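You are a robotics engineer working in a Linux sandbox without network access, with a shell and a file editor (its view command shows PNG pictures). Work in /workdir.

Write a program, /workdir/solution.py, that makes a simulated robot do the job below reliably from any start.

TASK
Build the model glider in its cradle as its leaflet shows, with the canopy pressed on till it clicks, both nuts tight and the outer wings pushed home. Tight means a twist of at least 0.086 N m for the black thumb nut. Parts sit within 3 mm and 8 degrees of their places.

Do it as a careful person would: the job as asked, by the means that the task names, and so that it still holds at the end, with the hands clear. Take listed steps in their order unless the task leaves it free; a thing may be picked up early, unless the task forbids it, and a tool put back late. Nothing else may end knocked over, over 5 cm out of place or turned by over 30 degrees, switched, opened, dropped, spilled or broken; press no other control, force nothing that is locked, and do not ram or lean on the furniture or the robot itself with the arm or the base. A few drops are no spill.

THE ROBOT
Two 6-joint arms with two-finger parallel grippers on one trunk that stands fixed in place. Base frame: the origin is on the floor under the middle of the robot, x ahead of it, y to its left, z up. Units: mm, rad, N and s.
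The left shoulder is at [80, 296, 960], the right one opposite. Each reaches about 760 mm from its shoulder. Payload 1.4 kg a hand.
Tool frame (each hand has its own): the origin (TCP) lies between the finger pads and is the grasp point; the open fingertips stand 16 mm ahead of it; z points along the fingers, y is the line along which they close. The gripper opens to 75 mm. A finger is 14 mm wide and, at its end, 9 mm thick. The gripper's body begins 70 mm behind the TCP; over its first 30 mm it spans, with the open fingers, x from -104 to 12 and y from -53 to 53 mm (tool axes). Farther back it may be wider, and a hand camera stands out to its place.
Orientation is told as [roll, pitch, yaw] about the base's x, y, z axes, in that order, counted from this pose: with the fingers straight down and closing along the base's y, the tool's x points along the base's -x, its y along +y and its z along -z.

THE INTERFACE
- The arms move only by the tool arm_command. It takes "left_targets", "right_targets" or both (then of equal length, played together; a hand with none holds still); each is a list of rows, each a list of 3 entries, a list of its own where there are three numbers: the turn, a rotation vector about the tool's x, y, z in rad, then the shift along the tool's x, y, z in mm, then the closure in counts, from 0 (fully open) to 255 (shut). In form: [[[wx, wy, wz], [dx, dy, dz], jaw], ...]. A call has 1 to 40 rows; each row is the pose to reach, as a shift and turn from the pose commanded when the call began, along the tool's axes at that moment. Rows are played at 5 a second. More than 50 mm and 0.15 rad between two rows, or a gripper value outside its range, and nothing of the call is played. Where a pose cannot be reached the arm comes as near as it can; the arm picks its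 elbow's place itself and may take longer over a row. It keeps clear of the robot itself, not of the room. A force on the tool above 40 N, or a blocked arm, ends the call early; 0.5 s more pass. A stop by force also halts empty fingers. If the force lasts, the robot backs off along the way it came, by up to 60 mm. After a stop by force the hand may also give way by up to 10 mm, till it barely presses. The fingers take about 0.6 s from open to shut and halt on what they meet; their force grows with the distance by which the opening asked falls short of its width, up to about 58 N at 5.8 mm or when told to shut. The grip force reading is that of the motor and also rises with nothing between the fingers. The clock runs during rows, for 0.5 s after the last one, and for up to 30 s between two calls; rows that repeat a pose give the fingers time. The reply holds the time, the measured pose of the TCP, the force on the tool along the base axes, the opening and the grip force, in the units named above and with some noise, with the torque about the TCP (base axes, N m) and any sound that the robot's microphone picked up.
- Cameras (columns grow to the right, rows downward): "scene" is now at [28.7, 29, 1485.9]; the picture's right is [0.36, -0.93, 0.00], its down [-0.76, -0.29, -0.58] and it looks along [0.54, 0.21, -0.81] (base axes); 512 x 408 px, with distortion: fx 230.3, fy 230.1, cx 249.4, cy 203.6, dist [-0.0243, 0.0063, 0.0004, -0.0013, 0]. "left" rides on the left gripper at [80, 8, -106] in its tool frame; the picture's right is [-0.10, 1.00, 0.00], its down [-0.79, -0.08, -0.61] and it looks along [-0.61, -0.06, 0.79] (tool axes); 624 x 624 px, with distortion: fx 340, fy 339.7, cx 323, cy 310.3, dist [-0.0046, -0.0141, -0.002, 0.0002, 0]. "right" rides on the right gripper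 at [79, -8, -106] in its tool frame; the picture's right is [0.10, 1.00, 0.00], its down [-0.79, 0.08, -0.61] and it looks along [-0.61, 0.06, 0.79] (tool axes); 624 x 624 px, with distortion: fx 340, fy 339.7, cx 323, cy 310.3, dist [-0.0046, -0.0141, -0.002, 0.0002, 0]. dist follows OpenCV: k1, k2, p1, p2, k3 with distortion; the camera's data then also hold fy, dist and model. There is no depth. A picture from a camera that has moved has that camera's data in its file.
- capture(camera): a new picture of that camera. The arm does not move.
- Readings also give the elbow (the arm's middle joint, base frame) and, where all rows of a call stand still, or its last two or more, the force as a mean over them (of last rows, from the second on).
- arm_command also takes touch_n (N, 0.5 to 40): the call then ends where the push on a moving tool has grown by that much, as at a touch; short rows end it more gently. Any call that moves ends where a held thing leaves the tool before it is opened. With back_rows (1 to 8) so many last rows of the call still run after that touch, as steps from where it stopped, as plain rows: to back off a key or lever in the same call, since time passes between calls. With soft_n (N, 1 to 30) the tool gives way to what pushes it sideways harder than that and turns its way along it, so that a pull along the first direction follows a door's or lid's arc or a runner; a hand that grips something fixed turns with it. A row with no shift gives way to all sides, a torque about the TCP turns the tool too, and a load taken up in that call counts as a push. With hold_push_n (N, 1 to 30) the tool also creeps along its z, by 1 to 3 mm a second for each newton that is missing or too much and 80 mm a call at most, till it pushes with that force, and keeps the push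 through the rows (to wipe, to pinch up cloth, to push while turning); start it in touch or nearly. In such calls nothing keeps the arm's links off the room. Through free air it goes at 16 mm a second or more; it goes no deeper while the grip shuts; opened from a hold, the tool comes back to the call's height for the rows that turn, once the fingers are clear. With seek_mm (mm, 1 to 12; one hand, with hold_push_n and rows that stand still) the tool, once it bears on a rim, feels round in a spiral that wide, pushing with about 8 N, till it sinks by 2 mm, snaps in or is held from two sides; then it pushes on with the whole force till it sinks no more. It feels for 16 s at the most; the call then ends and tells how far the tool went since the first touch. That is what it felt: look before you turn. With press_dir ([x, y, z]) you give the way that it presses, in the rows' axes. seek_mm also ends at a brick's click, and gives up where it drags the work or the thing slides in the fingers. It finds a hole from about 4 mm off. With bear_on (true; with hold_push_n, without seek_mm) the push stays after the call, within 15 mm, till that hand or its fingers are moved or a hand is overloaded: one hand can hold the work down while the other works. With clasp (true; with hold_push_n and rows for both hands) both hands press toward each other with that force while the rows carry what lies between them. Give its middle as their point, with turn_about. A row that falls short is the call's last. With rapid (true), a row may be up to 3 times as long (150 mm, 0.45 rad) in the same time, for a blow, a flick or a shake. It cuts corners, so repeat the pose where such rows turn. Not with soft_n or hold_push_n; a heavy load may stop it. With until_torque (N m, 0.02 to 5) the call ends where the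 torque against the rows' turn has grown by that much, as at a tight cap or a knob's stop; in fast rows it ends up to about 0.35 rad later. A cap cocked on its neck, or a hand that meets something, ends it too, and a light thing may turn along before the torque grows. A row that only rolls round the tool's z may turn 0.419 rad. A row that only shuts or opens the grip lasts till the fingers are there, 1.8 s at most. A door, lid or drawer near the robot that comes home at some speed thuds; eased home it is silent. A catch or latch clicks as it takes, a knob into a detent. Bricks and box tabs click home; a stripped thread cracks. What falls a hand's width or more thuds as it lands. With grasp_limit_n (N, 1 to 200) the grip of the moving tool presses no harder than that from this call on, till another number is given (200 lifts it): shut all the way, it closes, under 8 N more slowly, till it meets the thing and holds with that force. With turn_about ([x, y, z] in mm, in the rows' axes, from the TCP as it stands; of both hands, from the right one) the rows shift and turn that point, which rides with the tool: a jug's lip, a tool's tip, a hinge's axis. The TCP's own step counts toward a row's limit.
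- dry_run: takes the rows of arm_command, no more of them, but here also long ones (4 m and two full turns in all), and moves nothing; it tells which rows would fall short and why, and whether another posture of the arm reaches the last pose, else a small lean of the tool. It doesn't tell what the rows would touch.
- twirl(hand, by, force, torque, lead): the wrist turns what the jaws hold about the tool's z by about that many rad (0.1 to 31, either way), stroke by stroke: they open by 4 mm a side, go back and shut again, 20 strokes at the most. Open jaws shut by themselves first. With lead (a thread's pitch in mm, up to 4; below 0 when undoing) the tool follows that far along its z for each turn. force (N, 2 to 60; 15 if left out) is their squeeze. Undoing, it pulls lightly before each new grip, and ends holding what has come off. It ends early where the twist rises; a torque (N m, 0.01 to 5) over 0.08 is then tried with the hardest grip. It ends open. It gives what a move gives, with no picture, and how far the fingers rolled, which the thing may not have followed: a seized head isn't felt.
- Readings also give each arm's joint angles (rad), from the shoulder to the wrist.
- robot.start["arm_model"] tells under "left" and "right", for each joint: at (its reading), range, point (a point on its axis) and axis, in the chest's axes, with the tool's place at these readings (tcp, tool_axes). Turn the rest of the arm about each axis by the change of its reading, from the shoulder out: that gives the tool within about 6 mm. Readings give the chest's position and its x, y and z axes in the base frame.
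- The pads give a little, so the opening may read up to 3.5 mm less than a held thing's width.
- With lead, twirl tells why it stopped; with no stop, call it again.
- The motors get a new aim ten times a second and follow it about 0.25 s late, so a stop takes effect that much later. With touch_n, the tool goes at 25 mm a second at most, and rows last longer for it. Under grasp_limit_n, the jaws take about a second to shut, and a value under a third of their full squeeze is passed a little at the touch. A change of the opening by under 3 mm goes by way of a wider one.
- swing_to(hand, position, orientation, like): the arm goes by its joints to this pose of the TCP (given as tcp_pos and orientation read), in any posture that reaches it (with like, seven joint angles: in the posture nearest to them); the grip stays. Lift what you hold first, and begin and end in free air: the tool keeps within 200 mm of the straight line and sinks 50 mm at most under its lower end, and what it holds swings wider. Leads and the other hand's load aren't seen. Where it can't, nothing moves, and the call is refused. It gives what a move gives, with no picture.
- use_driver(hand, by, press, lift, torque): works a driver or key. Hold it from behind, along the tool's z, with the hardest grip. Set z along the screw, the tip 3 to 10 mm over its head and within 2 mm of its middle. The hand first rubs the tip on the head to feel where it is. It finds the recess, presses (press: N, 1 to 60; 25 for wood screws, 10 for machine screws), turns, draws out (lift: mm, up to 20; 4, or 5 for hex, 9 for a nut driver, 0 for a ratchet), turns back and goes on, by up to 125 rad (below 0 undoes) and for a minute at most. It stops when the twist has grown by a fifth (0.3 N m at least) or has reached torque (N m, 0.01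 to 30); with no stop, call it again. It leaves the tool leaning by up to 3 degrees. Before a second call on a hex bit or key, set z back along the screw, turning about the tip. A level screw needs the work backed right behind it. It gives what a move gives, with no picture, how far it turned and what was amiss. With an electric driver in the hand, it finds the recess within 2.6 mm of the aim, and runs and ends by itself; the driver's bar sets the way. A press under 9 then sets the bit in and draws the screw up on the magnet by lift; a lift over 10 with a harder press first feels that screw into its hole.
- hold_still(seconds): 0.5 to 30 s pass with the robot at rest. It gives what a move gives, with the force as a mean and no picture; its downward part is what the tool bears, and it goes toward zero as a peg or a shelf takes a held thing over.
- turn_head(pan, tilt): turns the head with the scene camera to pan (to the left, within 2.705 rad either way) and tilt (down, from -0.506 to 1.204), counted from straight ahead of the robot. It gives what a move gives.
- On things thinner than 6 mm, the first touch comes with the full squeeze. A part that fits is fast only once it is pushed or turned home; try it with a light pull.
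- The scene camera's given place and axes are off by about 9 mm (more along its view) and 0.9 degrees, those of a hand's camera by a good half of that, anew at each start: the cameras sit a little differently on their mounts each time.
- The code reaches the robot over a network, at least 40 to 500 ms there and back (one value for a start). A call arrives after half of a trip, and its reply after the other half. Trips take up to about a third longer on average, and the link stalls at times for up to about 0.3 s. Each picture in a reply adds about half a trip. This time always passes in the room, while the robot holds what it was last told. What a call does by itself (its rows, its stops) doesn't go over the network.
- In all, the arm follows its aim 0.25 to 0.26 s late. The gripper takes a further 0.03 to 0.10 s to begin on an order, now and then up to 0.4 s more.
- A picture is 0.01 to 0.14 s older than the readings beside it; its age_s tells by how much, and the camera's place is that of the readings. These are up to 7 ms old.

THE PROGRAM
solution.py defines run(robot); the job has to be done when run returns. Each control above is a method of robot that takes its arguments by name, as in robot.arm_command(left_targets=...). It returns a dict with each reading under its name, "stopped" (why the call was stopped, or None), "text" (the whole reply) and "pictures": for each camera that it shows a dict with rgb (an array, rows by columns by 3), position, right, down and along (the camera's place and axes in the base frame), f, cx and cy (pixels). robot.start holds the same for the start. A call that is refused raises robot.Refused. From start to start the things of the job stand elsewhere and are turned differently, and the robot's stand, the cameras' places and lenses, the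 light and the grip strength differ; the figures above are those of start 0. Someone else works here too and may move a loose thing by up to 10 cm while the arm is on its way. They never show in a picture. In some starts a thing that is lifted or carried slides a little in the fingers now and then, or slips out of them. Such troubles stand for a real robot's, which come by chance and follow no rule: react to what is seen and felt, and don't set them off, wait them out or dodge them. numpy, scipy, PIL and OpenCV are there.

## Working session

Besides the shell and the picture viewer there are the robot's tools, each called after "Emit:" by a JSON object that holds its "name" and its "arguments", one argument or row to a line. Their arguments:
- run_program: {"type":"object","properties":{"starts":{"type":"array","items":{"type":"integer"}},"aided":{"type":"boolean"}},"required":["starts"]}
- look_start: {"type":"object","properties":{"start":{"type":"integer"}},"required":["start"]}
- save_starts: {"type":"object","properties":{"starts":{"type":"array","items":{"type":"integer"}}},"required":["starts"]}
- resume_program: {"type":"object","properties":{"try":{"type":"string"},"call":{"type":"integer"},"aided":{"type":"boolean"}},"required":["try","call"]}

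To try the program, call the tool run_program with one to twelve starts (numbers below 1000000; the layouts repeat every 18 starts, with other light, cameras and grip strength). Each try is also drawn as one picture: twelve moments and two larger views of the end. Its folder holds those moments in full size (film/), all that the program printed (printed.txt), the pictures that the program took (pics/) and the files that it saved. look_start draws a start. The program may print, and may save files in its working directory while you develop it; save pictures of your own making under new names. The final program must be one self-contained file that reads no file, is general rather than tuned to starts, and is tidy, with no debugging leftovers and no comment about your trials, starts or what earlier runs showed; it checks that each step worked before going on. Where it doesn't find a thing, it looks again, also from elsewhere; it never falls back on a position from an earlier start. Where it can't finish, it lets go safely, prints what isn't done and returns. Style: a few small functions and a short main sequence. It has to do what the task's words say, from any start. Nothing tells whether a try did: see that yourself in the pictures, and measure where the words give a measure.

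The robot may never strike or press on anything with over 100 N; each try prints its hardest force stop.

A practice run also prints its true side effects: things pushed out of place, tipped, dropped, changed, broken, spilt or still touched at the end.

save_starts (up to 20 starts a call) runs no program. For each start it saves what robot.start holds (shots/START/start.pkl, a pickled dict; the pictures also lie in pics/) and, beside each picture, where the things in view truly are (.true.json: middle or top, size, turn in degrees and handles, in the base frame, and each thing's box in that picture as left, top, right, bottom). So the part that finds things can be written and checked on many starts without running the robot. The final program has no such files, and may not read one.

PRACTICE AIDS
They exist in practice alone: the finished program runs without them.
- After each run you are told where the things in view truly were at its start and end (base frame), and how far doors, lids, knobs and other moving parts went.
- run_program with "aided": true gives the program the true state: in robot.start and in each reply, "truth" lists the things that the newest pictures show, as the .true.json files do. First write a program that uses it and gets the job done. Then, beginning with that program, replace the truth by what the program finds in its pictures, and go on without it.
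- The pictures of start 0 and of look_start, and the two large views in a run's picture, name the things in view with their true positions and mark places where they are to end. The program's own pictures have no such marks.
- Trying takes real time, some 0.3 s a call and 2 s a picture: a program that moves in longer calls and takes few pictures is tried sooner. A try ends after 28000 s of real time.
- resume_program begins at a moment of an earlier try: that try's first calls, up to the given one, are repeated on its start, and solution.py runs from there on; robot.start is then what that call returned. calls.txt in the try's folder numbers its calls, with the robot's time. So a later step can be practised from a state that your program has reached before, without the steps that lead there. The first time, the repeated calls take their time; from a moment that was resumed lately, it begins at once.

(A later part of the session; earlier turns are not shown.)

```bash
cd /workdir; cat src/45_parts.py src/50_bench.py src/55_plan.py
```

```text
# ---------------------------------------------------------------- the parts, how to hold them and where they go

Grip = namedtuple('Grip', 'tool width cost')
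ACROSS, ALONG, AROUND = np.radians([0, 180]), np.radians([90, 270]), np.radians(np.arange(0, 360, 15))
LIFT = np.outer((0, 15, 50), UP)
DIHEDRAL, THREAD, PIN, TAIL_HOLE = 0.12, 5.5, 6.3, pose((-7.2, 0, 0))


def fingertips_at(x, y, floor, yaw, tilt, lean=0):
    """The tool's pose with the pads about x and y and the fingertips down to the floor. The tilt is about the line of closing; a lean slants that line."""
    height = floor + 5 * np.cos(tilt) + 6 * abs(np.sin(tilt))
    return pose((x, y, height), ry(-lean) @ rz(yaw) @ ry(-tilt) @ DOWN) @ pose((0, 0, -11))


def grips(shape, spots, yaws, leans, span):
    """Ways to hold a shape, at spots of (x, y, floor, cost). No pad pinches its front beyond the span."""
    found, surface = [], np.vstack([shape.points, shape.skin])
    for (*spot, cost), yaw, lean, tilt in product(spots, yaws, np.radians(leans), np.radians(range(-45, 66, 5))):
        tool = fingertips_at(*spot, yaw, tilt, lean)
        side, across, depth = apply(inv(tool), surface).T
        between = (side < 6) & (side > 0.87 * depth - 20.5) & (abs(depth) < 16)
        held, on_pads = across[between], across[between & (side > -6)]
        front = min(surface[between][[held.argmin(), held.argmax()]], key=lambda point: point[0])
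        if abs(front[1]) < span and np.ptp(held) < np.ptp(on_pads) + 4:
            found.append(Grip(tool @ pose((0, (held.min() + held.max()) / 2, 0)), np.ptp(held), cost + tilt ** 2 + 4 * lean + 30 * lean ** 2))
    return found


def swivel(angle, height=0):
    """The tailplane's pose, from its seat, when it is turned about its stud."""
    return TAIL_HOLE @ pose((0, 0, height), rz(angle)) @ inv(TAIL_HOLE)


class Socket(namedtuple('Socket', 'body seat depth way')):
    """Where a part goes: its pose on the body, and how deep it goes in along which of its own axes."""

    @property
    def pose(self):
        return self.body.pose @ self.seat

    @property
    def inward(self):
        return self.pose[:3, :3] @ self.way

    def tool(self, arm, before, aside=0):
        """The tool's pose that holds the load so far before the seat. At the end of the arm's reach the load leans a little."""
        place = self.pose[:3, 3] - before * self.inward + aside
        tools = np.array([pose(place, ry(-lean) @ self.pose[:3, :3]) for lean in np.radians(range(8))]) @ inv(arm.load.place)
        return tools[np.minimum(leeway(arm.solve_roughly(pose((4, 0, 0)) @ tools)), 0.04).argmax()]


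class Part(Thing):
    """A part of the glider. Its seat is its place on the body that takes it; it goes in by its depth, along its way.
    It goes in just as well with any of its turns about the vertical, and at a pinch askew, to be twisted home later.
    It rests on its holder, if it has one, at that height."""

    def __init__(self, name, shape, body, seat, depth, spots, yaws=ACROSS, leans=(0,), span=np.inf,
                 turns=(0,), askew=(), holder=None, height=0, way=(0, 0, -1), push=6):
        super().__init__(name, shape)
        self.grips = grips(shape, spots, yaws, leans, span)
        self.turns = np.array([pose(turn=rz(turn)) for turn in turns])
        self.seatings = np.array([*self.turns, *(swivel(angle, PIN) for angle in askew)])
        self.body, self.seat, self.depth, self.way = body, seat, depth, np.array(way, float)
        self.holder, self.upright = holder and Thing(name + "'s holder", holder), pose((0, 0, TABLE + height))
        self.rest, self.origin, self.push = self.upright, None, push

    @property
    def lying(self):
        """Its pose, with the height and slant that its way of resting gives it."""
        shift = self.pose @ inv(self.rest)
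        level = pose(turn=rz(heading(shift))) @ self.rest
        return pose((self.middle - apply(level, self.shape.middle)) * (1, 1, 0)) @ level

    @property
    def on_holder(self):
        return self.holder is not None and self.rest is self.upright

    def forget(self):
        self.parent = self.place = None

    @property
    def goal(self):
        return (self.body.goal if self.body.parent is None and isinstance(self.body, Part) else self.body.pose) @ self.seat

    @property
    def entry(self):
        """Shifts from the goal that the hand passes through."""
        mouth = self.goal[:3, :3] @ self.way * -(self.depth + 12)
        return [*LIFT[:2], mouth, mouth + (0, 0, 25)]


def glider_parts(cradle):
    """The parts in the order of the leaflet."""
    def by_chord(rear, spans):
        spots = [(rear, side * y, floor, y / 40 + (floor + 3) / 6) for y, side, floor in product(spans, (1, -1), (-3, 0.9))]
        return dict(spots=spots, yaws=ALONG, leans=(0, 6, 12), height=18, push=4.5)

    def nut(name, x, z):
        return Part(name, nut_shape(), fuselage, pose((x, 0, z + THREAD)), 3.5, [(0, 0, 2.5, 0)], AROUND, turns=AROUND, push=3.5)

    def wing(colour, side):
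        rails = [box(-30, 30, side * y0, side * y1, -18, top) for y0, y1, top in ((13, 133, -12), (19, 27, 0), (119, 127, 0))]
        spots = [(28, side * y, floor, cost) for y, floor, cost in ((10, -3, 0), (38, -3, 0.5), (60, -3, 1), (38, 0.5, 1.5))]
        return Part(colour + ' wing', wing_shape(colour, side), centre, pose((0, side * 45.6, -0.3), rx(side * DIHEDRAL)), 25, spots, ALONG,
                    holder=Shape([('', rail) for rail in rails]), height=18, way=(0, -side, 0), push=9)

    fuselage = Part('fuselage', fuselage_shape(), cradle, pose((4.6, 0, 29.8)), 9.5, [(20, 0, 13, 0), (-5, 0, 13, 0.5), (-25, 0, 13, 1)],
                    holder=trestle_shape(), height=16)
    centre = Part('wing centre', centre_shape(), fuselage, pose((29.5, 0, 45.7)), 17.5,
                  holder=rack_shape(-41, 130, 50, 30), **by_chord(28, (20, 40)))
    parts = [fuselage,
             Part('battery', battery_shape(), fuselage, pose((-34.65, 0, 15.7)), 14, [(0, 0, 16.5, 0)], turns=ACROSS),
             Part('weight', weight_shape(), fuselage, pose((-68.6, 0, 16.2)), 13.5, [(0, 0, 16.5, 0)], AROUND, turns=AROUND),
             Part('canopy', canopy_shape(), fuselage, pose((-50, 0, 29.8)), 11, [(8, 0, 2.5, 0)], push=10),
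             Part('tailplane', tailplane_shape(), fuselage, pose((182.25, 0, 31.5)), 13.5, holder=rack_shape(-128, 43, 50, 30),
                  span=51, askew=(0.35, -0.35, 0.6, -0.6, 0.85, -0.85), **by_chord(21, (14, 44, 50))),
             centre, nut('wing nut', 19.3, 55.7), nut('tail nut', 175.05, 37.3),
             Part('fin', fin_shape(), fuselage, pose((216.9, 0, 31.5)), 11, [(8, 0, 22, 0), (13, 0, 35, 0.2), (3, 0, 22, 0.5), (7, 0, 35, 0.6), (11, 0, 42, 0.9)], holder=stand_shape(), height=20),
             Part('pod', pod_shape(), fuselage, pose((74.1, 0, 33.7)), 12, [(-1, 0, 42, 0)]),
             wing('green', 1), wing('red', -1)]
    return {part.name: part for part in parts}


def fixtures(cradle):
    """What the hands keep clear of besides the parts: the leaflet, the other kits on the table, and the robot's trunk."""
    blocks = {'leaflet': apply(pose((227, 0, 0), ry(0.64)), box(0, 60, -135, 255, 0, 340)), 'other kits': box(-130, 300, 480, 800, 0, 55)}
    found = [Thing(name, Shape([('white', block)]), cradle.pose) for name, block in blocks.items()]
    return [*found, Thing('trunk', Shape([('black', box(-200, 115, -380, 380, 600, 1060))]), pose())]
# ---------------------------------------------------------------- the bench: what is where, and ways between

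SURE, FAINT = 0.62, 0.5  # the share of a thing's outline that must show; the pod's dull and slender one shows less
SIGHT = np.array([-0.22, 0, 0.975])


def gaps(bodies, obstacles, most):
    """How near shapes at poses come to the table and to each obstacle."""
    found = np.full(1 + len(obstacles), float(most))
    for shape, where in bodies:
        found[0] = min(found[0], apply(where, shape.corners)[:, 2].min() - TABLE)
        for k, thing in enumerate(obstacles, 1):
            between = inv(thing.pose) @ where
            if thing.shape.gap(apply(between, shape.middle)[None], shape.radius + most) < shape.radius + most:
                found[k] = min(found[k], thing.shape.gap(apply(between, shape.probes), most), shape.gap(apply(inv(between), thing.shape.probes), most))
    return found


def hand_at(arm, tool, width):
    return [(arm.shape, tool)] + [(finger.shape, tool @ pose((0, side * width / 2, 0))) for side, finger in arm.fingers.items()]


def is_hidden(point, camera, obstacles):
    return any(thing.shape.hides(apply(inv(thing.pose), [point]), apply(inv(thing.pose), camera[:3, 3]), 2)[0] for thing in obstacles)


class Bench:
    """The robot's arms and all that is known to be on the table."""

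    def __init__(self, robot):
        self.robot = robot
        self.arms = [Arm(robot, 'left', 1), Arm(robot, 'right', -1)]
        self.cradle = Thing('cradle', cradle_shape())
        self.parts, self.fixtures, self.stand_place = glider_parts(self.cradle), [], None

    @property
    def things(self):
        holders = [part.holder for part in self.parts.values() if part.holder]
        return [thing for thing in (self.cradle, *self.parts.values(), *holders) if thing.place is not None]

    def obstacles(self, *ignored):
        return [thing for thing in self.things if not any(thing.rides_on(other) for other in ignored)] + self.fixtures

    def clearance(self, arm, joints):
        tool = arm.tool(joints)
        load = [(arm.load.shape, tool @ arm.load.place)] if arm.load else []
        return gaps(hand_at(arm, tool, arm.width) + load, self.obstacles(arm), 25).min()

    def travel(self, arm, end):
        """Takes the arm to these joints by the lowest clear way, with the other arm out of it."""
        for other in self.arms:
            if other is not arm and abs(other.joints - self.parking(other)).max() > 0.1 and not other.load:
                self.travel_alone(other, self.parking(other))
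        self.travel_alone(arm, end)

    def travel_alone(self, arm, end):
        if leeway(end) < 0:
            raise Trouble(f'the {arm.name} arm cannot reach that far')
        wanted, ways = min(self.clearance(arm, arm.joints), self.clearance(arm, end)) - 2, []
        for lift in [*np.outer((0, 0.08, 0.16, 0.28, 0.45), (0, 1, 0, 0, 0, 0)), *np.outer((0.15, 0.3, 0.5), (0, 1, -0.9, 0, 0, 0))]:
            corners = [arm.joints - lift, end - lift, end] if lift.any() else [end]
            path = [joints for start, stop in pairwise([arm.joints, *corners]) for joints in steps_between(start, stop, 25)]
            ways.append((min(self.clearance(arm, joints) for joints in path), corners))
            if ways[-1][0] >= wanted:
                break
        clear, corners = max(ways, key=lambda way: way[0])
        if clear < min(wanted, 4):
            raise Trouble(f'no clear way for the {arm.name} arm')
        arm.follow(corners)

    @staticmethod
    def parking(arm):
        return np.array([arm.side * 0.9, 0.0, 1.6, 1.3, 0, 0])

    def views(self, arm, point, distance):
        """Joints at which the camera has the point in the open part of its picture, the plainest views first."""
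        azimuth, found = np.arctan2(*(point - arm.shoulder[:3, 3])[1::-1]), []
        for turn, lean, tilt in product(np.radians([0, 40, -40, 80, -80]), np.radians([0, 20, -20, 40, -40]), np.radians(np.arange(-15, 61, 15))):
            tool = pose(point, rz(azimuth + turn) @ rx(lean) @ ry(-tilt) @ DOWN) @ pose(-arm.mount[:3, 3] - distance * SIGHT)
            joints = arm.solve(tool)
            if leeway(joints) > 0.15 and tool[2, 3] > TABLE + 130 and self.clearance(arm, joints) >= 25:
                found.append((tilt ** 2 + lean ** 2 + 0.2 * turn ** 2, joints))
        return [joints for _, joints in sorted(found, key=lambda view: view[0])]

    def look_around(self, arm, point, blockers, count):
        """Takes a picture from where the arm is, and then, one by one, so many from other places. Yields whether the arm has moved."""
        arm.look()
        yield False
        views = [view for view in self.views(arm, point, 250) if not is_hidden(point, arm.tool(view) @ arm.mount, blockers)]
        for view in views[::max(1, min(4, len(views) // count))][:count]:
            self.travel(arm, view)
            arm.look()
            yield True

    def search(self, picture, thing, rest, sigma, rider=None):
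        """Looks for the thing, with what may come with it, all over a picture. Returns how sure the best find is, and its pose."""
        others = [other for other in self.things if not other.rides_on(thing) and other is not getattr(thing, 'holder', None)]
        finds = [(0, None)]
        for guess in guesses(picture, thing.shape, rest, others):
            trial = Thing(thing.name, thing.shape, guess)
            riders = [Thing('rider', *rider, trial)] if rider else []
            for scale in (1, 0.5):
                support = fit([picture], trial, sigma * scale, [trial, *riders, *others], pose(trial.middle, rz(heading(guess @ inv(rest)))))
            shown = picture.shows(apply(trial.pose, thing.shape.skin), others).mean()
            solid = [other for other in others + self.fixtures if 'holder' not in other.name]
            if shown > 0.5 and all(other.shape.gap(apply(inv(other.pose), trial.middle[None]), 3) > 2 for other in solid):
                finds.append((support, trial.pose))
        return max(finds, key=lambda find: find[0])

    def find_cradle(self):
        shot = self.robot.start['pictures']['scene']
        for pan in (0, 0.4, -0.4, None):
            support, where = self.search(Picture(shot, camera_pose(shot)), self.cradle, pose((0, 0, TABLE)), spread((6, 6, 1), (0.5, 0.5, 3)))
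            if support > 0.7:
                self.cradle.place = self.cradle.anchor = pose((*where[:2, 3], TABLE), rz(heading(where)))
                self.fixtures = fixtures(self.cradle)
                return
            if pan is None:
                raise Trouble('the cradle was not found')
            for arm in self.arms:
                self.travel_alone(arm, self.parking(arm))
            self.robot.turn_head(pan=pan, tilt=1.0)
            shot = self.robot.capture(camera='scene')['pictures']['scene']

    def sight_cradle(self, picture, unsure):
        """Where a picture shows the cradle, and how sure that is."""
        home, finds = self.cradle.anchor, [(0, None)]
        for guess in [home, *(guesses(picture, self.cradle.shape, pose((0, 0, TABLE)), [], 3) if unsure > 0.2 else [])]:
            trial = Thing('cradle', self.cradle.shape, guess)
            for sigma in (spread(3 + 9 * unsure, 0.5 + 2 * unsure), spread(2 + 4 * unsure, 0.7 + unsure), spread(2, 0.7)):
                support = fit([picture], trial, sigma, [trial])
            if separation(trial.pose, home, 250) < 25 + 70 * unsure:
                finds.append((support, trial.pose))
        return max(finds, key=lambda find: find[0])

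    def calibrate(self, arm):
        """Looks at the cradle from very different postures, to learn how far the arm's readings are off."""
        shots = [self.robot.start['pictures'][arm.name]]
        arm.find_fingers(shots)
        views = self.views(arm, apply(self.cradle.pose, (60, 0, 10)), 310)
        visited = [views[0]]
        while len(arm.sightings) < 6:
            if len(visited) > 14:
                raise Trouble(f'the {arm.name} camera does not make out the cradle')
            self.travel(arm, visited[-1])
            picture = arm.look()
            shots.append(picture.shot)
            support, where = self.sight_cradle(picture, 0.5 ** len(arm.sightings))
            if support: show(self, Thing('cradle', self.cradle.shape, where), [picture], self.cradle.anchor, support)  #dev
            if support > SURE:
                arm.sightings.append((picture.joints, inv(picture.camera) @ where))
                arm.calibrate(self.cradle.anchor)
            visited.append(max(views, key=lambda view: min(norm((view - old) * (1, 1, 1, 1, 1.5, 0.6)) for old in visited)))
        arm.find_fingers(shots)
        arm.calibrate(self.cradle.anchor)

    def spot(self, picture, part):
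        """Looks for a loose part all over a picture, and notes where it is. False if it is not there."""
        finds = []
        for in_holder in [pose(), pose(-np.array(SPARE_SLOT))] if part.name == 'fin' else [pose()]:
            rider = part.holder and (part.holder.shape, in_holder)
            finds.append((*self.search(picture, part, part.upright, spread((4, 4, 1), (0.3, 0.3, 5)), rider), in_holder))
        support, where, in_holder = max(finds, key=lambda find: find[0])
        if support > 0.45: show(self, Thing(part.name, part.shape, where), [picture], where, support)  #dev
        if support < (FAINT if part.name == 'pod' else SURE):
            return False
        part.rest, part.place = part.upright, where
        if part.holder:
            part.holder.place = where @ in_holder
        return True

    def survey(self, wanted):
        """Looks over the table, from one place after another, until the parts are found, if possible from near by."""
        for part in wanted:
            part.forget()
        spots = [(80, -170), (80, 140), (60, 330), (60, -300), (190, 280), (0, 0), (190, -200), (-50, 230), (-50, -180)]
        for choice in (0, 4):
            for point in apply(self.cradle.pose, [(x, y, 0) for x, y in spots]):
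                arm = self.arms[int(point[1] < 0)]
                if any(part.place is None or norm(part.middle - point) < 180 for part in wanted):
                    for view in self.views(arm, point, 330)[choice:choice + 1]:
                        self.travel(arm, view)
                        picture = arm.look()
                        wanted = [part for part in wanted if not self.spot(picture, part) or norm(part.middle - picture.eye) > 450]
            wanted = [part for part in wanted if part.place is None]
        if wanted:
            raise Trouble(' and '.join(f'the {part.name}' for part in wanted) + ' could not be found')
# ---------------------------------------------------------------- choosing arm and grip

Plan = namedtuple('Plan', 'cost arm grip goal')
ROOM = 8  # by this much the jaws stand wider than what they are to take


def strain(arm, tools, way):
    """For poses of the tool, a cost for how near the joints come to their limits."""
    least = np.min([leeway(arm.solve_roughly(pose(shift) @ tools)) for shift in way], axis=0)
    return np.where(least > 0.04, 0.1 / np.maximum(least, 0.04), np.inf)


def crowding(arm, tool, width, way, obstacles, weights=1):
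    """A cost for how near the hand comes to the table and the obstacles on its way."""
    nearest = 10
    for shift in way:
        nearest = np.minimum(nearest, gaps(hand_at(arm, pose(shift) @ tool, width + ROOM), obstacles, 10))
        if nearest.min() < 0.8:
            return np.inf
    return (weights * (10 - nearest) ** 2).sum() / 100


def hindrance(arm, part, grip, where, way, obstacles):
    """The crowding of the hand that has the part there. What the part does not rest on is known less well, and counts for more."""
    near = [thing for thing in obstacles if thing.shape.gap(apply(inv(thing.pose), (where @ grip.tool)[None, :3, 3]), 220) < 220]
    weights = np.array([1, 1, *(1 if way is not LIFT or (part.holder and 'holder' in thing.name) else 4 for thing in near)])
    return crowding(arm, where @ grip.tool, grip.width, way, [Thing(part.name, part.shape, where), *near], weights)


def best_plan(arms, part, start, ends, entry, obstacles):
    """The best arm and grip with which the part can be taken at the start and brought to one of the ends, or None."""
    def room(arm, grip, where, way):
        key = tuple((where @ grip.tool).round(1).flat)
        if key not in known:
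            known[key] = hindrance(arm, part, grip, where, way, obstacles)
        return known[key]

    tools = np.array([grip.tool for grip in part.grips])
    costs = np.array([strain(arm, start @ tools, LIFT) + strain(arm, ends[:, None] @ tools, entry) for arm in arms])
    costs += np.add.outer([(end[2, 3] > ends[0, 2, 3] + 3) * (1.5 + abs(heading(end))) for end in ends], [grip.cost for grip in part.grips])
    known, best = {}, Plan(np.inf, None, None, None)
    for a, e, g in zip(*np.unravel_index(np.argsort(costs, axis=None), costs.shape)):
        arm, grip, cost = arms[a], part.grips[g], costs[a, e, g]
        if cost >= best.cost or (best.arm and len(known) > 100):
            break
        cost += room(arm, grip, start, LIFT)
        cost += cost < best.cost and is_hidden(apply(start, part.shape.middle), raised(start @ grip.tool @ arm.mount, 30), obstacles)
        if cost < best.cost and cost + room(arm, grip, ends[e], entry) < best.cost:
            best = Plan(cost + room(arm, grip, ends[e], entry), arm, grip, ends[e])
    return best if best.arm else None


def when_due(bench, part):
    """The obstacles as they will stand when it is the part's turn."""
    parts, fin = list(bench.parts.values()), bench.parts['fin']
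    earlier = [other for other in parts[:parts.index(part)] if other.parent is None]
    spare = [Thing('fin', fin.shape, fin.holder.pose @ pose(SPARE_SLOT))] if parts.index(part) < parts.index(fin) else []
    return bench.obstacles(part, *earlier) + spare + [Thing(other.name, other.shape, other.goal) for other in earlier]


def stopovers(bench, part):
    """Poses at which the part can be set down, to be taken anew."""
    if part.name == 'fin':
        nudged = [pose((x, y, 0)) @ bench.stand_place for x, y in ((0, 22), (-24, 24), (-34, 0), (0, 35), (24, 24), (0, -22))]
        return [part.holder.pose @ pose(SPARE_SLOT)] + [
            where for where in nudged if gaps([(part.holder.shape, where)], bench.obstacles(part, part.holder), 5)[1:].min() > 2]
    if part.holder:
        return [part.holder.pose]
    others, spots = bench.obstacles(part) + when_due(bench, part), []
    for x, y in product(range(-60, 141, 20), range(-260, 381, 20)):
        spot = pose(apply(bench.cradle.pose, (x, y, 0)))
        room = min(other.shape.distance(apply(inv(other.pose), spot[None, :3, 3] + (0, 0, 10)))[0] for other in others)
        if abs(y) > 100 and room > part.shape.radius + 12:
            spots.append((abs(spot[0, 3] - 400) + abs(spot[1, 3] - 200) / 2 - 3 * min(room, 80), spot))
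    chosen = []
    for _, spot in sorted(spots, key=lambda item: item[0]):
        if len(chosen) < 3 and all(separation(spot, other) > 70 for other in chosen):
            chosen.append(spot)
    return [spot @ pose(turn=rz(yaw)) for spot, yaw in product(chosen, np.radians([0, 45, -45, 90, -90]))]


def plan_stopover(bench, part):
    """If the part cannot go to its seat well from where it is: a plan that takes it to a better place."""
    later = when_due(bench, part)
    direct = best_plan(bench.arms, part, part.lying, part.goal @ part.seatings, part.entry, later)
    if direct and direct.cost < (2.2 if part.name == 'fin' else np.inf if part.on_holder else 4.5):
        return None
    best, least = None, direct.cost - 0.5 if direct else np.inf
    for tried, stopover in enumerate(stopovers(bench, part)):
        first = best_plan(bench.arms, part, part.lying, stopover @ part.turns, LIFT, bench.obstacles(part))
        second = first and first.cost < least and best_plan(bench.arms, part, stopover, part.goal @ part.seatings, part.entry, later)
        if second and max(first.cost, second.cost) < least:
            best, least = first, max(first.cost, second.cost)
        if least < 2.7 + 0.2 * tried:
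            break
    return best


def plan_twist(bench, plate):
    """The arm, and its pose on top of the tailplane, with which that can be twisted home."""
    pressed = copy(plate)
    pressed.grips = [Grip(fingertips_at(3, 0, 7.5, yaw, tilt), 32, (tilt - 0.3) ** 2 + yaw ** 2)
                     for yaw, tilt in product(np.radians(range(-50, 51, 10)), np.radians(range(10, 61, 5)))]
    plan = best_plan(bench.arms, pressed, plate.pose, plate.goal[None], LIFT, bench.obstacles(plate))
    if not plan:
        raise Trouble(f'neither arm can twist the {plate.name} home')
    return plan.arm, plan.grip.tool


def plan_strokes(bench, nut):
    """The arm, and poses of the tool in the seated nut's frame, for the longest clockwise stroke that is within reach and clear."""
    obstacles, runs = bench.obstacles(nut), []
    turns = np.array([pose(turn=rz(angle)) for angle in np.arange(2.6, -2.6, -0.1)])
    for arm, grip in product(bench.arms, nut.grips):
        if abs(heading(grip.tool[:3, :3] @ DOWN)) < 0.01 and grip.tool[2, 0] < 0.01:
            tools = raised(nut.goal, -THREAD) @ turns @ grip.tool
            costs = strain(arm, tools, LIFT[:2])
            costs = [cost + crowding(arm, tool, grip.width, LIFT[:1], obstacles) if cost < 2 else np.inf for tool, cost in zip(tools, costs)]
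            for first, count in product(range(len(turns)), range(6, 25)):
                if first + count <= len(turns):
                    runs.append((grip.cost + max(costs[first:first + count]) + 60 / count, arm, turns[first:first + count] @ grip.tool))
    cost, arm, stroke = min(runs, key=lambda run: run[0])
    if cost == np.inf:
        raise Trouble(f'the {nut.name} cannot be turned')
    return arm, stroke
```

```bash
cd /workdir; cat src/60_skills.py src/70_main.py
```

```text
# ---------------------------------------------------------------- checking by sight

def refit(bench, thing, picture, sigma, least, pivot=None):
    """Fits the thing to the picture, if that bears out at least this share of its outline. Returns the share, or else 0."""
    before = thing.pose
    support = fit([picture], thing, sigma, bench.things, pivot)
    show(bench, thing, [picture], before, support)  #dev
    if support < least:
        thing.put(before, thing.parent)
    return support * (support >= least)


def fit_loose(bench, part, picture, shift, turn):
    """Notes just where a loose part lies, if the picture shows it about where it was."""
    holders = [part.holder] if part.on_holder else []
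    for holder in holders:
        holder.put(holder.pose, part)
    part.place, slant = part.lying, 0.3 if part.rest is part.upright else 2
    pivot = pose(part.middle, rz(heading(part.pose @ inv(part.rest))))
    found = refit(bench, part, picture, spread((shift, shift, 1.5), (slant, slant, turn)), 0.45, pivot)
    for holder in holders:
        holder.put(holder.pose, None)
    return found


def check_loose(bench, arm, part, shift, turn):
    """Notes just where a loose part lies, as this arm sees it. False if the arm had to go elsewhere to see it."""
    here = arm.joints
    for elsewhere in bench.look_around(arm, part.middle, bench.obstacles(part), 2):
        if fit_loose(bench, part, arm.picture, *((4, 4) if elsewhere else (shift, turn))):
            if elsewhere:
                bench.travel(arm, here)
            return not elsewhere
        if bench.spot(arm.picture, part):
            raise Trouble(f'the {part.name} lies elsewhere')
    part.forget()
    raise Trouble(f'the {part.name} is not where it was')


def chain(body):
    """The body and all that it sits on, from the bottom up."""
    return chain(body.parent) + [body] if body else []


def check_body(bench, body, picture, near):
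    """Notes just where the body stands, and what it sits on, as this arm sees them around a point. False if it does not show."""
    base, *parts = chain(body)
    for thing in (base, *parts):
        thing.place = thing.anchor
    seen = refit(bench, base, picture, spread(1.8, 0.3), 0.3, pose(near))
    for part in parts:
        roll = 2.5 if part is not body and body.name == 'wing centre' else 0.6
        seen = refit(bench, part, picture, spread((0.5, 0.5, 0.3), (roll, 0.15, 50 / part.shape.radius)), 0.35, part.pose)
    return seen > 0


def check_held(bench, arm, picture):
    """Notes just how the part sits in the fingers, where it may have slid, mostly downward. False if the picture does not show it there."""
    part, closing = arm.load, arm.pose[:3, 1]
    level = unit(np.cross(closing, UP))
    pivot = pose(apply(arm.pose, (0, 0, 10)), np.c_[level, closing, np.cross(level, closing)])
    part.place = part.anchor
    support, likely = refit(bench, part, picture, spread((1.1, 0.5, 1.1), (1.2, 1.5, 1)), 0.45, pivot), part.place
    part.place, along = part.anchor, 2 + part.shape.radius / 30
    if support < 0.8 and refit(bench, part, picture, spread((along, 0.7, 4), (2, 8, 2)), max(support + 0.12, 0.55), pivot):
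        part.anchor, support = part.place, 1
    else:
        part.place = likely
    picture.cover([part])
    return support > 0


def is_seated(bench, arm, part, seat):
    """Looks, if need be from several sides, whether the part sits at its seat."""
    for _ in bench.look_around(arm, apply(part.body.pose @ seat, part.shape.middle), [], 3):
        part.parent, part.place = part.body, seat
        check_body(bench, part.body, arm.picture, part.middle)
        seen = refit(bench, part, arm.picture, spread(0.6 + 2.5 * abs(part.way), 1.5), 0.45)
        offset = to_step(inv(seat) @ part.place)
        say('SEATED?', part.name, '%.2f' % seen, fmt(offset * (1, 1, 1, 57, 57, 57)), loud=True)  #dev
        if seen and norm(offset[:3]) < 2.2 and norm(offset[3:]) < 0.07:
            part.place = part.anchor = seat @ pose(turn=rz(offset[5]))
            return True
    return False


# ---------------------------------------------------------------- taking and placing

DOWNWARD = np.array([0.0, 0, -1])


def lift(arm):
    start = arm.pose
    for height in (8, 30):
        arm.line_to(raised(start, height), 6)
        note('lift', arm, raised(start, height))  #dev


def grasp(bench, part, arm, grip):
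    """Shuts the fingers on the part where it lies."""
    bench.travel(arm, arm.solve(raised(part.lying @ grip.tool, 50)))
    in_view = check_loose(bench, arm, part, 4, 4)
    if hindrance(arm, part, grip, part.lying, LIFT, bench.obstacles(part)) == np.inf:
        raise Trouble(f'there is no room to take the {part.name} that way')
    part.grips = [other._replace(cost=other.cost + 0.8 * (separation(other.tool, grip.tool) < 12)) for other in part.grips]
    arm.open_to(grip.width + ROOM + 4)
    arm.poise(raised(part.pose @ grip.tool, 18), DOWNWARD, 1.5, 2)
    if in_view and not check_loose(bench, arm, part, 1.5, 1.5):
        arm.poise(raised(part.pose @ grip.tool, 18), DOWNWARD, 1.5, 2)
    arm.open_to(grip.width + ROOM)
    arm.poise(part.pose @ grip.tool, DOWNWARD, 0.7, 4)
    arm.open_to(0)
    note('shut %.1f' % grip.width, arm, part.pose @ grip.tool)  #dev
    if not -5 < arm.width - grip.width < 2:
        part.forget()
        raise Trouble(f'the fingers missed the {part.name}')
    off_centre = apply(inv(arm.pose), (part.pose @ grip.tool)[:3, 3])[1]
    part.origin = part.lying
    part.put(pose(-off_centre * arm.pose[:3, 1]) @ part.pose, arm)
    arm.load, part.anchor = part, part.place


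def take(bench, part, arm, grip):
    grasp(bench, part, arm, grip)
    lift(arm)
    if not check_held(bench, arm, arm.look()):
        raise Trouble(f'the {part.name} does not sit in the fingers as it should')


def outlook(bench, arm, tool, body, near):
    """The joints, for the tool somewhere above that pose, from which the camera sees the most of the body around a point."""
    points = np.vstack([apply(thing.pose, thing.shape.points[thing.shape.colour != '']) for thing in chain(body)])
    weights, picture, views = np.exp(-0.5 * (norm(points - near, axis=1) / 40) ** 2), copy(arm.picture), []
    for shift in product((0, -35, 35, -70, 70), (0, -35, 35, -70, 70), (25, 55, 85)):
        picture.camera = pose(shift) @ tool @ arm.mount
        views.append((norm(shift) / 300 - np.average(picture.shows(points), weights=weights), shift))
    for _, shift in sorted(views):
        joints = arm.solve(pose(shift) @ tool)
        if leeway(joints) > 0.04 and bench.clearance(arm, joints) > 10:
            say('outlook', shift, '%.2f' % _)  #dev
            return joints
    return arm.solve(raised(tool, 25))


def bring(bench, arm, socket):
    """Brings the held part, by sight, to just before its socket."""
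    near = socket.pose[:3, 3]
    bench.travel(arm, outlook(bench, arm, socket.tool(arm, socket.depth + 12), socket.body, near))
    check_held(bench, arm, arm.look())
    if not check_body(bench, socket.body, arm.picture, near):
        raise Trouble(f'the {socket.body.name} does not show in its place')
    bench.travel(arm, arm.solve(raised(socket.tool(arm, socket.depth + 12), 25)))
    arm.line_to(socket.tool(arm, socket.depth + 12))


def let_go(arm, body):
    if arm.load:
        arm.load.put(arm.load.pose, body)
        arm.play([arm.joints])
    arm.load = None
    arm.open_to(arm.width + 3 + ROOM)
    note('open', arm)  #dev
    lift(arm)
    arm.open_to(75)


def watch(bench, arm, socket, footing):
    """Looks at the held part and at its socket, whose base stands about at this footing. Returns how far the part has yet to go in, and how it is off to the side."""
    base = chain(socket.body)[0]
    base.place = footing
    check_held(bench, arm, arm.look())
    refit(bench, base, arm.picture, spread(0.9, 0.05), 0.5, socket.pose)
    offset = (arm.load.pose - socket.pose)[:3, 3]
    return -offset @ socket.inward, offset - socket.inward * (offset @ socket.inward)


def insert(bench, arm, socket):
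    """Feeds the held part into its socket and pushes it home. Where it sticks, it is stirred in ever wider rings,
    the widest along the camera's line of sight. False if it does not go in."""
    sideways = unit(np.cross(socket.inward, socket.pose[:3, 3] - arm.picture.eye))
    axes, footing = np.array([0.85 * sideways, 1.2 * np.cross(sideways, socket.inward)]), chain(socket.body)[0].place
    centre = socket.tool(arm, socket.depth + 7)
    arm.stir(centre, axes)
    trim, least, stalls, drift = pose((centre - arm.pose)[:3, 3]), np.inf, 0, 0
    note('trim', arm, centre)  #dev
    while stalls < 8:
        left, aside = watch(bench, arm, socket, footing)
        least, stalls = (left, 0) if left < least - 1.2 else (least, stalls + 1)
        home = left < min(2.5, socket.depth / 2)
        inside = home or left < socket.depth - 4
        say('PECK', arm.load.name, fmt(aside), 'st', stalls, 'left %.1f' % left, loud=True)  #dev
        if left < -7 or norm(aside) > (5 if inside else 8):
            break
        if home and stalls > 1:
            return True
        drift = np.clip(drift * (stalls > 0) - 0.7 * aside * (left < socket.depth + 1.5), -5, 5)
        push = np.interp(stalls, (0, 1), (4.5, arm.load.push)) if home else 4.5 if inside else 3.5 + 0.2 * stalls
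        centre = socket.tool(arm, left - push, aside if inside else drift)
        arm.stir(trim @ centre, axes * (1.2 + 0.55 * stalls * (not home)))
        note('stir', arm, centre)  #dev
    arm.line_to(socket.tool(arm, socket.depth + 8, inside * aside), 5)
    lift(arm)
    return False


def put_in(bench, arm, socket):
    """Puts the held part into the socket."""
    for _ in range(3):
        bring(bench, arm, socket)
        if insert(bench, arm, socket):
            return
    raise Trouble(f'the {arm.load.name} does not go in')


def set_down(bench, arm, where):
    """Sets the held part down, on the table or on its holder."""
    part = arm.load
    if part.name == 'fin':
        slot = min((pose(), pose(SPARE_SLOT)), key=lambda slot: separation(part.holder.pose @ slot, where))
        part.holder.anchor = part.holder.place
        put_in(bench, arm, Socket(part.holder, slot, part.depth, DOWNWARD))
    else:
        bench.travel(arm, arm.solve(raised(where @ inv(part.place), 35)))
        check_held(bench, arm, arm.look())
        arm.poise(raised(where @ inv(part.place), 3), DOWNWARD, 0.8)
        arm.line_to(raised(where @ inv(part.place), -0.7))
    let_go(arm, None)
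    check_loose(bench, arm, part, 2, 2)


def nudge(bench, part, arm, grip, goal):
    """Slides a holder a little way, by the part that stands in it."""
    shift = (goal - part.pose)[:3, 3] * (1, 1, 0)
    grasp(bench, part, arm, grip)
    part.holder.put(part.holder.pose, part)
    for tool in [pose(share * shift) @ arm.pose for share in np.linspace(0, 1, 5)[1:]]:
        arm.line_to(tool)
    part.holder.put(part.holder.pose, None)
    let_go(arm, None)
    check_loose(bench, arm, part, 2, 3)


def twist_home(bench, plate):
    """Turns the tailplane, which lies askew on its pin, about its stud with the fingertips until it drops onto the pin."""
    arm, touch = plan_twist(bench, plate)
    bench.travel(arm, arm.solve(raised(plate.pose @ touch, 25)))
    arm.open_to(40)
    check_body(bench, plate.body, arm.look(), plate.middle)
    for count in range(12):
        refit(bench, plate, arm.picture, spread((0.5, 0.5, 2.5), (5, 5, 5)), 0.3, plate.pose @ TAIL_HOLE)
        angle, height = heading(plate.place), apply(inv(plate.goal) @ plate.pose, (10, 0, 0))[2]
        say('TWIST', fmt(to_step(inv(plate.goal) @ plate.pose) * (1, 1, 1, 57, 57, 57)), loud=True)  #dev
        if abs(angle) < 0.05 and height < 1.3:
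            break
        hand = angle if count == 0 else hand - np.clip(0.9 * angle, -0.3, 0.3)
        if count == 0:
            arm.line_to(plate.goal @ swivel(hand, PIN + 2) @ touch, 6)
        arm.stir(plate.goal @ swivel(hand, np.clip(height, 0, PIN) - 3.5) @ touch, np.eye(3)[:2] * (1.5 + 0.2 * count), 2 * DOWNWARD)
        note('twist', arm, plate.goal @ swivel(hand) @ touch)  #dev
        arm.look()
    arm.play([arm.joints])
    lift(arm)
    arm.open_to(75)
    return arm


def swing(arm, arc, end):
    """Turns the open hand round a nut, to that pose of the arc."""
    start = np.argmin([separation(tool, arm.pose) for tool in arc])
    arm.play([arm.solve(raised(arc[k], 2)) for k in (*range(start, end, 3 if end > start else -3), end, end)], 110)
    if separation(arm.pose, raised(arc[end], 0.5), 30) > 1.5:
        arm.line_to(raised(arc[end], 0.5))


def tighten(bench, nut):
    """Turns the nut down its stud, stroke by stroke, until it has thrice withstood a good twist."""
    arm, stroke = plan_strokes(bench, nut)
    tight = raised(nut.seat, -THREAD)
    easiest = leeway(arm.solve_roughly(raised(nut.goal @ stroke, 40))).argmax()
    bench.travel(arm, arm.solve(raised(nut.goal @ stroke[easiest], 35)))
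    check_body(bench, nut.body, arm.look(), nut.goal[:3, 3])
    if not refit(bench, nut, arm.picture, spread((0.7, 0.7, 4), 1), 0.35):
        nut.forget()
        raise Trouble(f'the {nut.name} is not on its stud')
    arc = nut.body.pose @ tight @ stroke
    say('stroke', arm.name, len(stroke), fmt(to_step(stroke[0])), loud=True)  #dev
    arm.open_to(28)
    arm.poise(raised(arc[easiest], 2), DOWNWARD, 1, 2)
    turned, stops = 0, 0
    while stops < 3:
        swing(arm, arc, 0)
        arm.open_to(0)
        note('shut', arm, arc[0])  #dev
        if turned > 10 * 2 * np.pi or not 14 < arm.width < 19:
            raise Trouble(f'the {nut.name} does not come tight')
        before, path = arm.pose, [arm.solve(raised(tool, -2)) for tool in (*arc[1:], arc[-1])]
        ran_on = arm.play(path, 17, until_torque=0.25) if stops else arm.play(path, until_torque=0.15)
        angle = heading(before @ inv(arm.pose))
        turned, stops = turned + angle, 0 if ran_on else 1 if angle > 0.6 else stops + 1
        note('turned %.2f %d' % (turned / 6.283, stops), arm, arc[-1])  #dev
        arm.open_to(27)
    say('turned %.2f' % (turned / 6.283), loud=True)  #dev
    swing(arm, arc, easiest)
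    let_go(arm, None)
    if not is_seated(bench, arm, nut, tight):
        raise Trouble(f'the {nut.name} is not down on its seat')
# ---------------------------------------------------------------- the job

def shift_to_reach(bench, part):
    """Sets the part down elsewhere, if it cannot go to its seat well from where it lies."""
    plan = plan_stopover(bench, part)
    if plan: say('STOPOVER', part.name, plan.arm.name, '%.1f' % plan.cost, fmt(to_step(plan.goal), 1), loud=True)  #dev
    if plan and part.name == 'fin' and separation(plan.goal, part.pose) < 60:
        nudge(bench, part, plan.arm, plan.grip, plan.goal)
    elif plan:
        take(bench, part, plan.arm, plan.grip)
        part.rest = part.upright
        set_down(bench, plan.arm, plan.goal)


def find_near_seat(bench, arm, part):
    """Notes where a part has come to lie that is not at its seat, if the last picture shows it nearby."""
    if refit(bench, part, arm.picture, spread(5, 6), 0.55):
        part.put(part.pose, None)
        part.rest = part.pose
    else:
        part.forget()


def mount(bench, part):
    """Puts the part on the glider, and checks that it sits."""
    for last in (False, True):
        plan = best_plan(bench.arms, part, part.lying, part.goal @ part.seatings, part.entry, bench.obstacles(part))
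        if plan:
            break
        if last:
            raise Trouble(f'neither arm can bring the {part.name} to its seat')
        shift_to_reach(bench, part)
    arm, seating = plan.arm, inv(part.goal) @ plan.goal
    say('PLAN', part.name, plan.arm.name, '%.1f' % plan.cost, fmt(to_step(plan.grip.tool @ pose(turn=DOWN)) * (1, 1, 1, 57, 57, 57), 0), 'askew %.2f' % heading(seating) if seating[2, 3] > 1 else '', loud=True)  #dev
    seat, askew = part.seat @ seating, seating[2, 3] > 1
    take(bench, part, arm, plan.grip)
    arm.clicked = False
    put_in(bench, arm, Socket(part.body, seat, part.depth - seating[2, 3], part.way))
    if part.name == 'canopy' and not arm.clicked:
        part.push += 4
        raise Trouble('the canopy has not clicked')
    let_go(arm, part.body)
    if askew:
        part.place = seat
        arm, seat = twist_home(bench, part), part.seat
    if not is_seated(bench, arm, part, seat):
        find_near_seat(bench, arm, part)
        raise Trouble(f'the {part.name} is not at its seat')


def fasten(bench, nut):
    if nut.parent is None:
        mount(bench, nut)
    tighten(bench, nut)


def free_hands(bench):
    """Puts back what a hand still holds, and takes the hands off the work."""
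    for arm in bench.arms:
        if arm.width < 1.5:
            arm.lose_load()
        if arm.load:
            lift(arm)
            set_down(bench, arm, arm.load.origin)
        elif arm.jaw:
            let_go(arm, None)


def persist(step, bench, part):
    """Does a step. After a trouble, frees the hands, looks for the part if need be, and tries anew."""
    for _ in range(8):
        try:
            free_hands(bench)
            if part.place is not None:
                return step(bench, part)
        except Trouble as trouble:
            say('TROUBLE', part.name, trouble, loud=True)  #dev
            last = trouble
        if part.place is None:
            bench.survey([part])
    raise last


def get_ready(bench):
    """Finds the cradle and the parts, and moves those parts that would be hard to get at later."""
    bench.find_cradle()
    for arm in bench.arms:
        arm.renew_aim()
    for arm in bench.arms:
        bench.calibrate(arm)
    bench.survey(list(bench.parts.values()))
    bench.stand_place = bench.parts['fin'].holder.pose
    snapshot(bench, 'surveyed')  #dev
    for name in ('battery', 'weight', 'canopy', 'wing nut', 'tail nut', 'pod', 'fin'):
        persist(shift_to_reach, bench, bench.parts[name])


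def withdraw(bench):
    for _ in range(3):
        with suppress(Trouble):
            free_hands(bench)
            for arm in bench.arms:
                bench.travel_alone(arm, bench.parking(arm))
            return


def run(robot):
    bench = Bench(robot)
    to_do = list(bench.parts.values())
    try:
        get_ready(bench)
        while to_do:
            persist(fasten if 'nut' in to_do[0].name else mount, bench, to_do[0])
            snapshot(bench, to_do[0].name)  #dev
            to_do.pop(0)
    except Trouble as trouble:
        print(f'Stopped, as {trouble}. Not done:', ', '.join(part.name for part in to_do))
        say('STOPPED', trouble, loud=True)  #dev
    withdraw(bench)
```

```bash
cd /workdir; cat dev/sum.sh; ls runs | tail -12; for r in 39 36 44 25; do echo "== $r"; grep -n "PLAN\|TROUBLE\|STOP\|TWIST\|SEATED" runs/023_start$r/notes.txt | sed -n '/PLAN tailplane/,$p' | cut -c1-170 | head -34; done
```

```text
#!/bin/bash
# summary of a run's notes
for d in "$@"; do echo "=== $d"; grep -E '!!|heard' runs/${d/_/_start}/notes.txt | grep -v STATE | sed 's/ !!//; s/   >> arm_command None |//' | python3 -c "
import sys,re
out=[];pk=None
for l in sys.stdin:
    l=l.strip()[:130]
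    m=re.match(r'(\d+) PECK .*left (\S+)',l)
    if m:
        if pk is None: out.append(m[1]+' pecks'); pk=1
        out[-1]+=' '+m[2]; continue
    pk=None
    m=re.match(r'(\d+) SEATED\? .*? (\d\.\d\d) \[(.*)\]',l)
    if m:
        v=list(map(float,m[3].split())); l='%s seat q%s '%(m[1],m[2])+('[%s]'%m[3] if max(map(abs,v))>1.0 else '')
    out.append(l)
print(' | '.join(out))
"; done
022_start21
022_start26
022_start28
022_start32
023_start23
023_start25
023_start31
023_start35
023_start36
023_start37
023_start39
023_start44
== 39
346:262 PLAN tailplane right 5.2 [4 -58 13 35 -35 84] askew -0.60 !!
352:271 TROUBLE tailplane the fingers missed the tailplane !!
359:290 PLAN tailplane right 6.1 [3 -57 13 31 -31 86] askew -0.85 !!
365:301 TROUBLE tailplane the fingers missed the tailplane !!
370:307 PLAN tailplane right 6.7 [2 -51 11 27 -36 88] askew -0.85 !!
376:317 TROUBLE tailplane something is in the way of the right hand !!
380:321 PLAN tailplane right 7.1 [3 -57 13 31 -31 86] askew -0.85 !!
387:332 TROUBLE tailplane the fingers missed the tailplane !!
388:380 STOPPED the tailplane could not be found !!
== 36
455:345 PLAN tailplane right 7.5 [3 -58 14 35 -43 86] askew -0.85 !!
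464:357 TROUBLE tailplane the fingers missed the tailplane !!
469:363 TROUBLE tailplane neither arm can bring the tailplane to its seat !!
470:363 TROUBLE tailplane neither arm can bring the tailplane to its seat !!
471:363 TROUBLE tailplane neither arm can bring the tailplane to its seat !!
472:363 TROUBLE tailplane neither arm can bring the tailplane to its seat !!
473:363 TROUBLE tailplane neither arm can bring the tailplane to its seat !!
474:363 TROUBLE tailplane neither arm can bring the tailplane to its seat !!
475:363 TROUBLE tailplane neither arm can bring the tailplane to its seat !!
476:363 STOPPED neither arm can bring the tailplane to its seat !!
== 44
303:234 PLAN tailplane left 6.8 [-0 22 16 -35 -35 -84] askew 0.85 !!
317:251 TROUBLE tailplane the tailplane does not sit in the fingers as it should !!
332:270 PLAN tailplane left 7.4 [-0 22 16 -35 -35 -84] askew 0.85 !!
349:290 TROUBLE tailplane the tailplane does not sit in the fingers as it should !!
365:310 TROUBLE tailplane the tailplane is not where it was !!
367:313 PLAN tailplane right 7.5 [-1 -22 14 31 -40 87] askew -0.85 !!
377:327 TROUBLE tailplane the fingers missed the tailplane !!
386:375 STOPPED the tailplane could not be found !!
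== 25
353:271 PLAN tailplane right 5.8 [-0 5 11 43 -43 82] askew -0.85 !!
408:314 TWIST [-1.1 -4.9 4.4 13.9 -4.1 -45.7] !!
411:317 TWIST [-1.6 -5.4 4.4 -0.2 -11.8 -48.1] !!
414:319 TWIST [0.0 -3.8 3.9 1.9 -11.5 -31.5] !!
417:321 TWIST [0.2 -2.5 4.8 2.1 -11.1 -18.7] !!
420:323 TWIST [0.3 -2.1 6.2 5.9 -8.7 -10.6] !!
421:323 TROUBLE tailplane the left arm cannot reach that far !!
425:327 PLAN tailplane right 9.3 [3 -59 13 39 -47 85] askew -0.35 !!
429:334 TROUBLE tailplane the tailplane is not where it was !!
431:344 TROUBLE tailplane neither arm can bring the tailplane to its seat !!
432:344 TROUBLE tailplane neither arm can bring the tailplane to its seat !!
433:344 TROUBLE tailplane neither arm can bring the tailplane to its seat !!
434:344 TROUBLE tailplane neither arm can bring the tailplane to its seat !!
435:344 TROUBLE tailplane neither arm can bring the tailplane to its seat !!
436:344 TROUBLE tailplane neither arm can bring the tailplane to its seat !!
437:344 STOPPED neither arm can bring the tailplane to its seat !!
```

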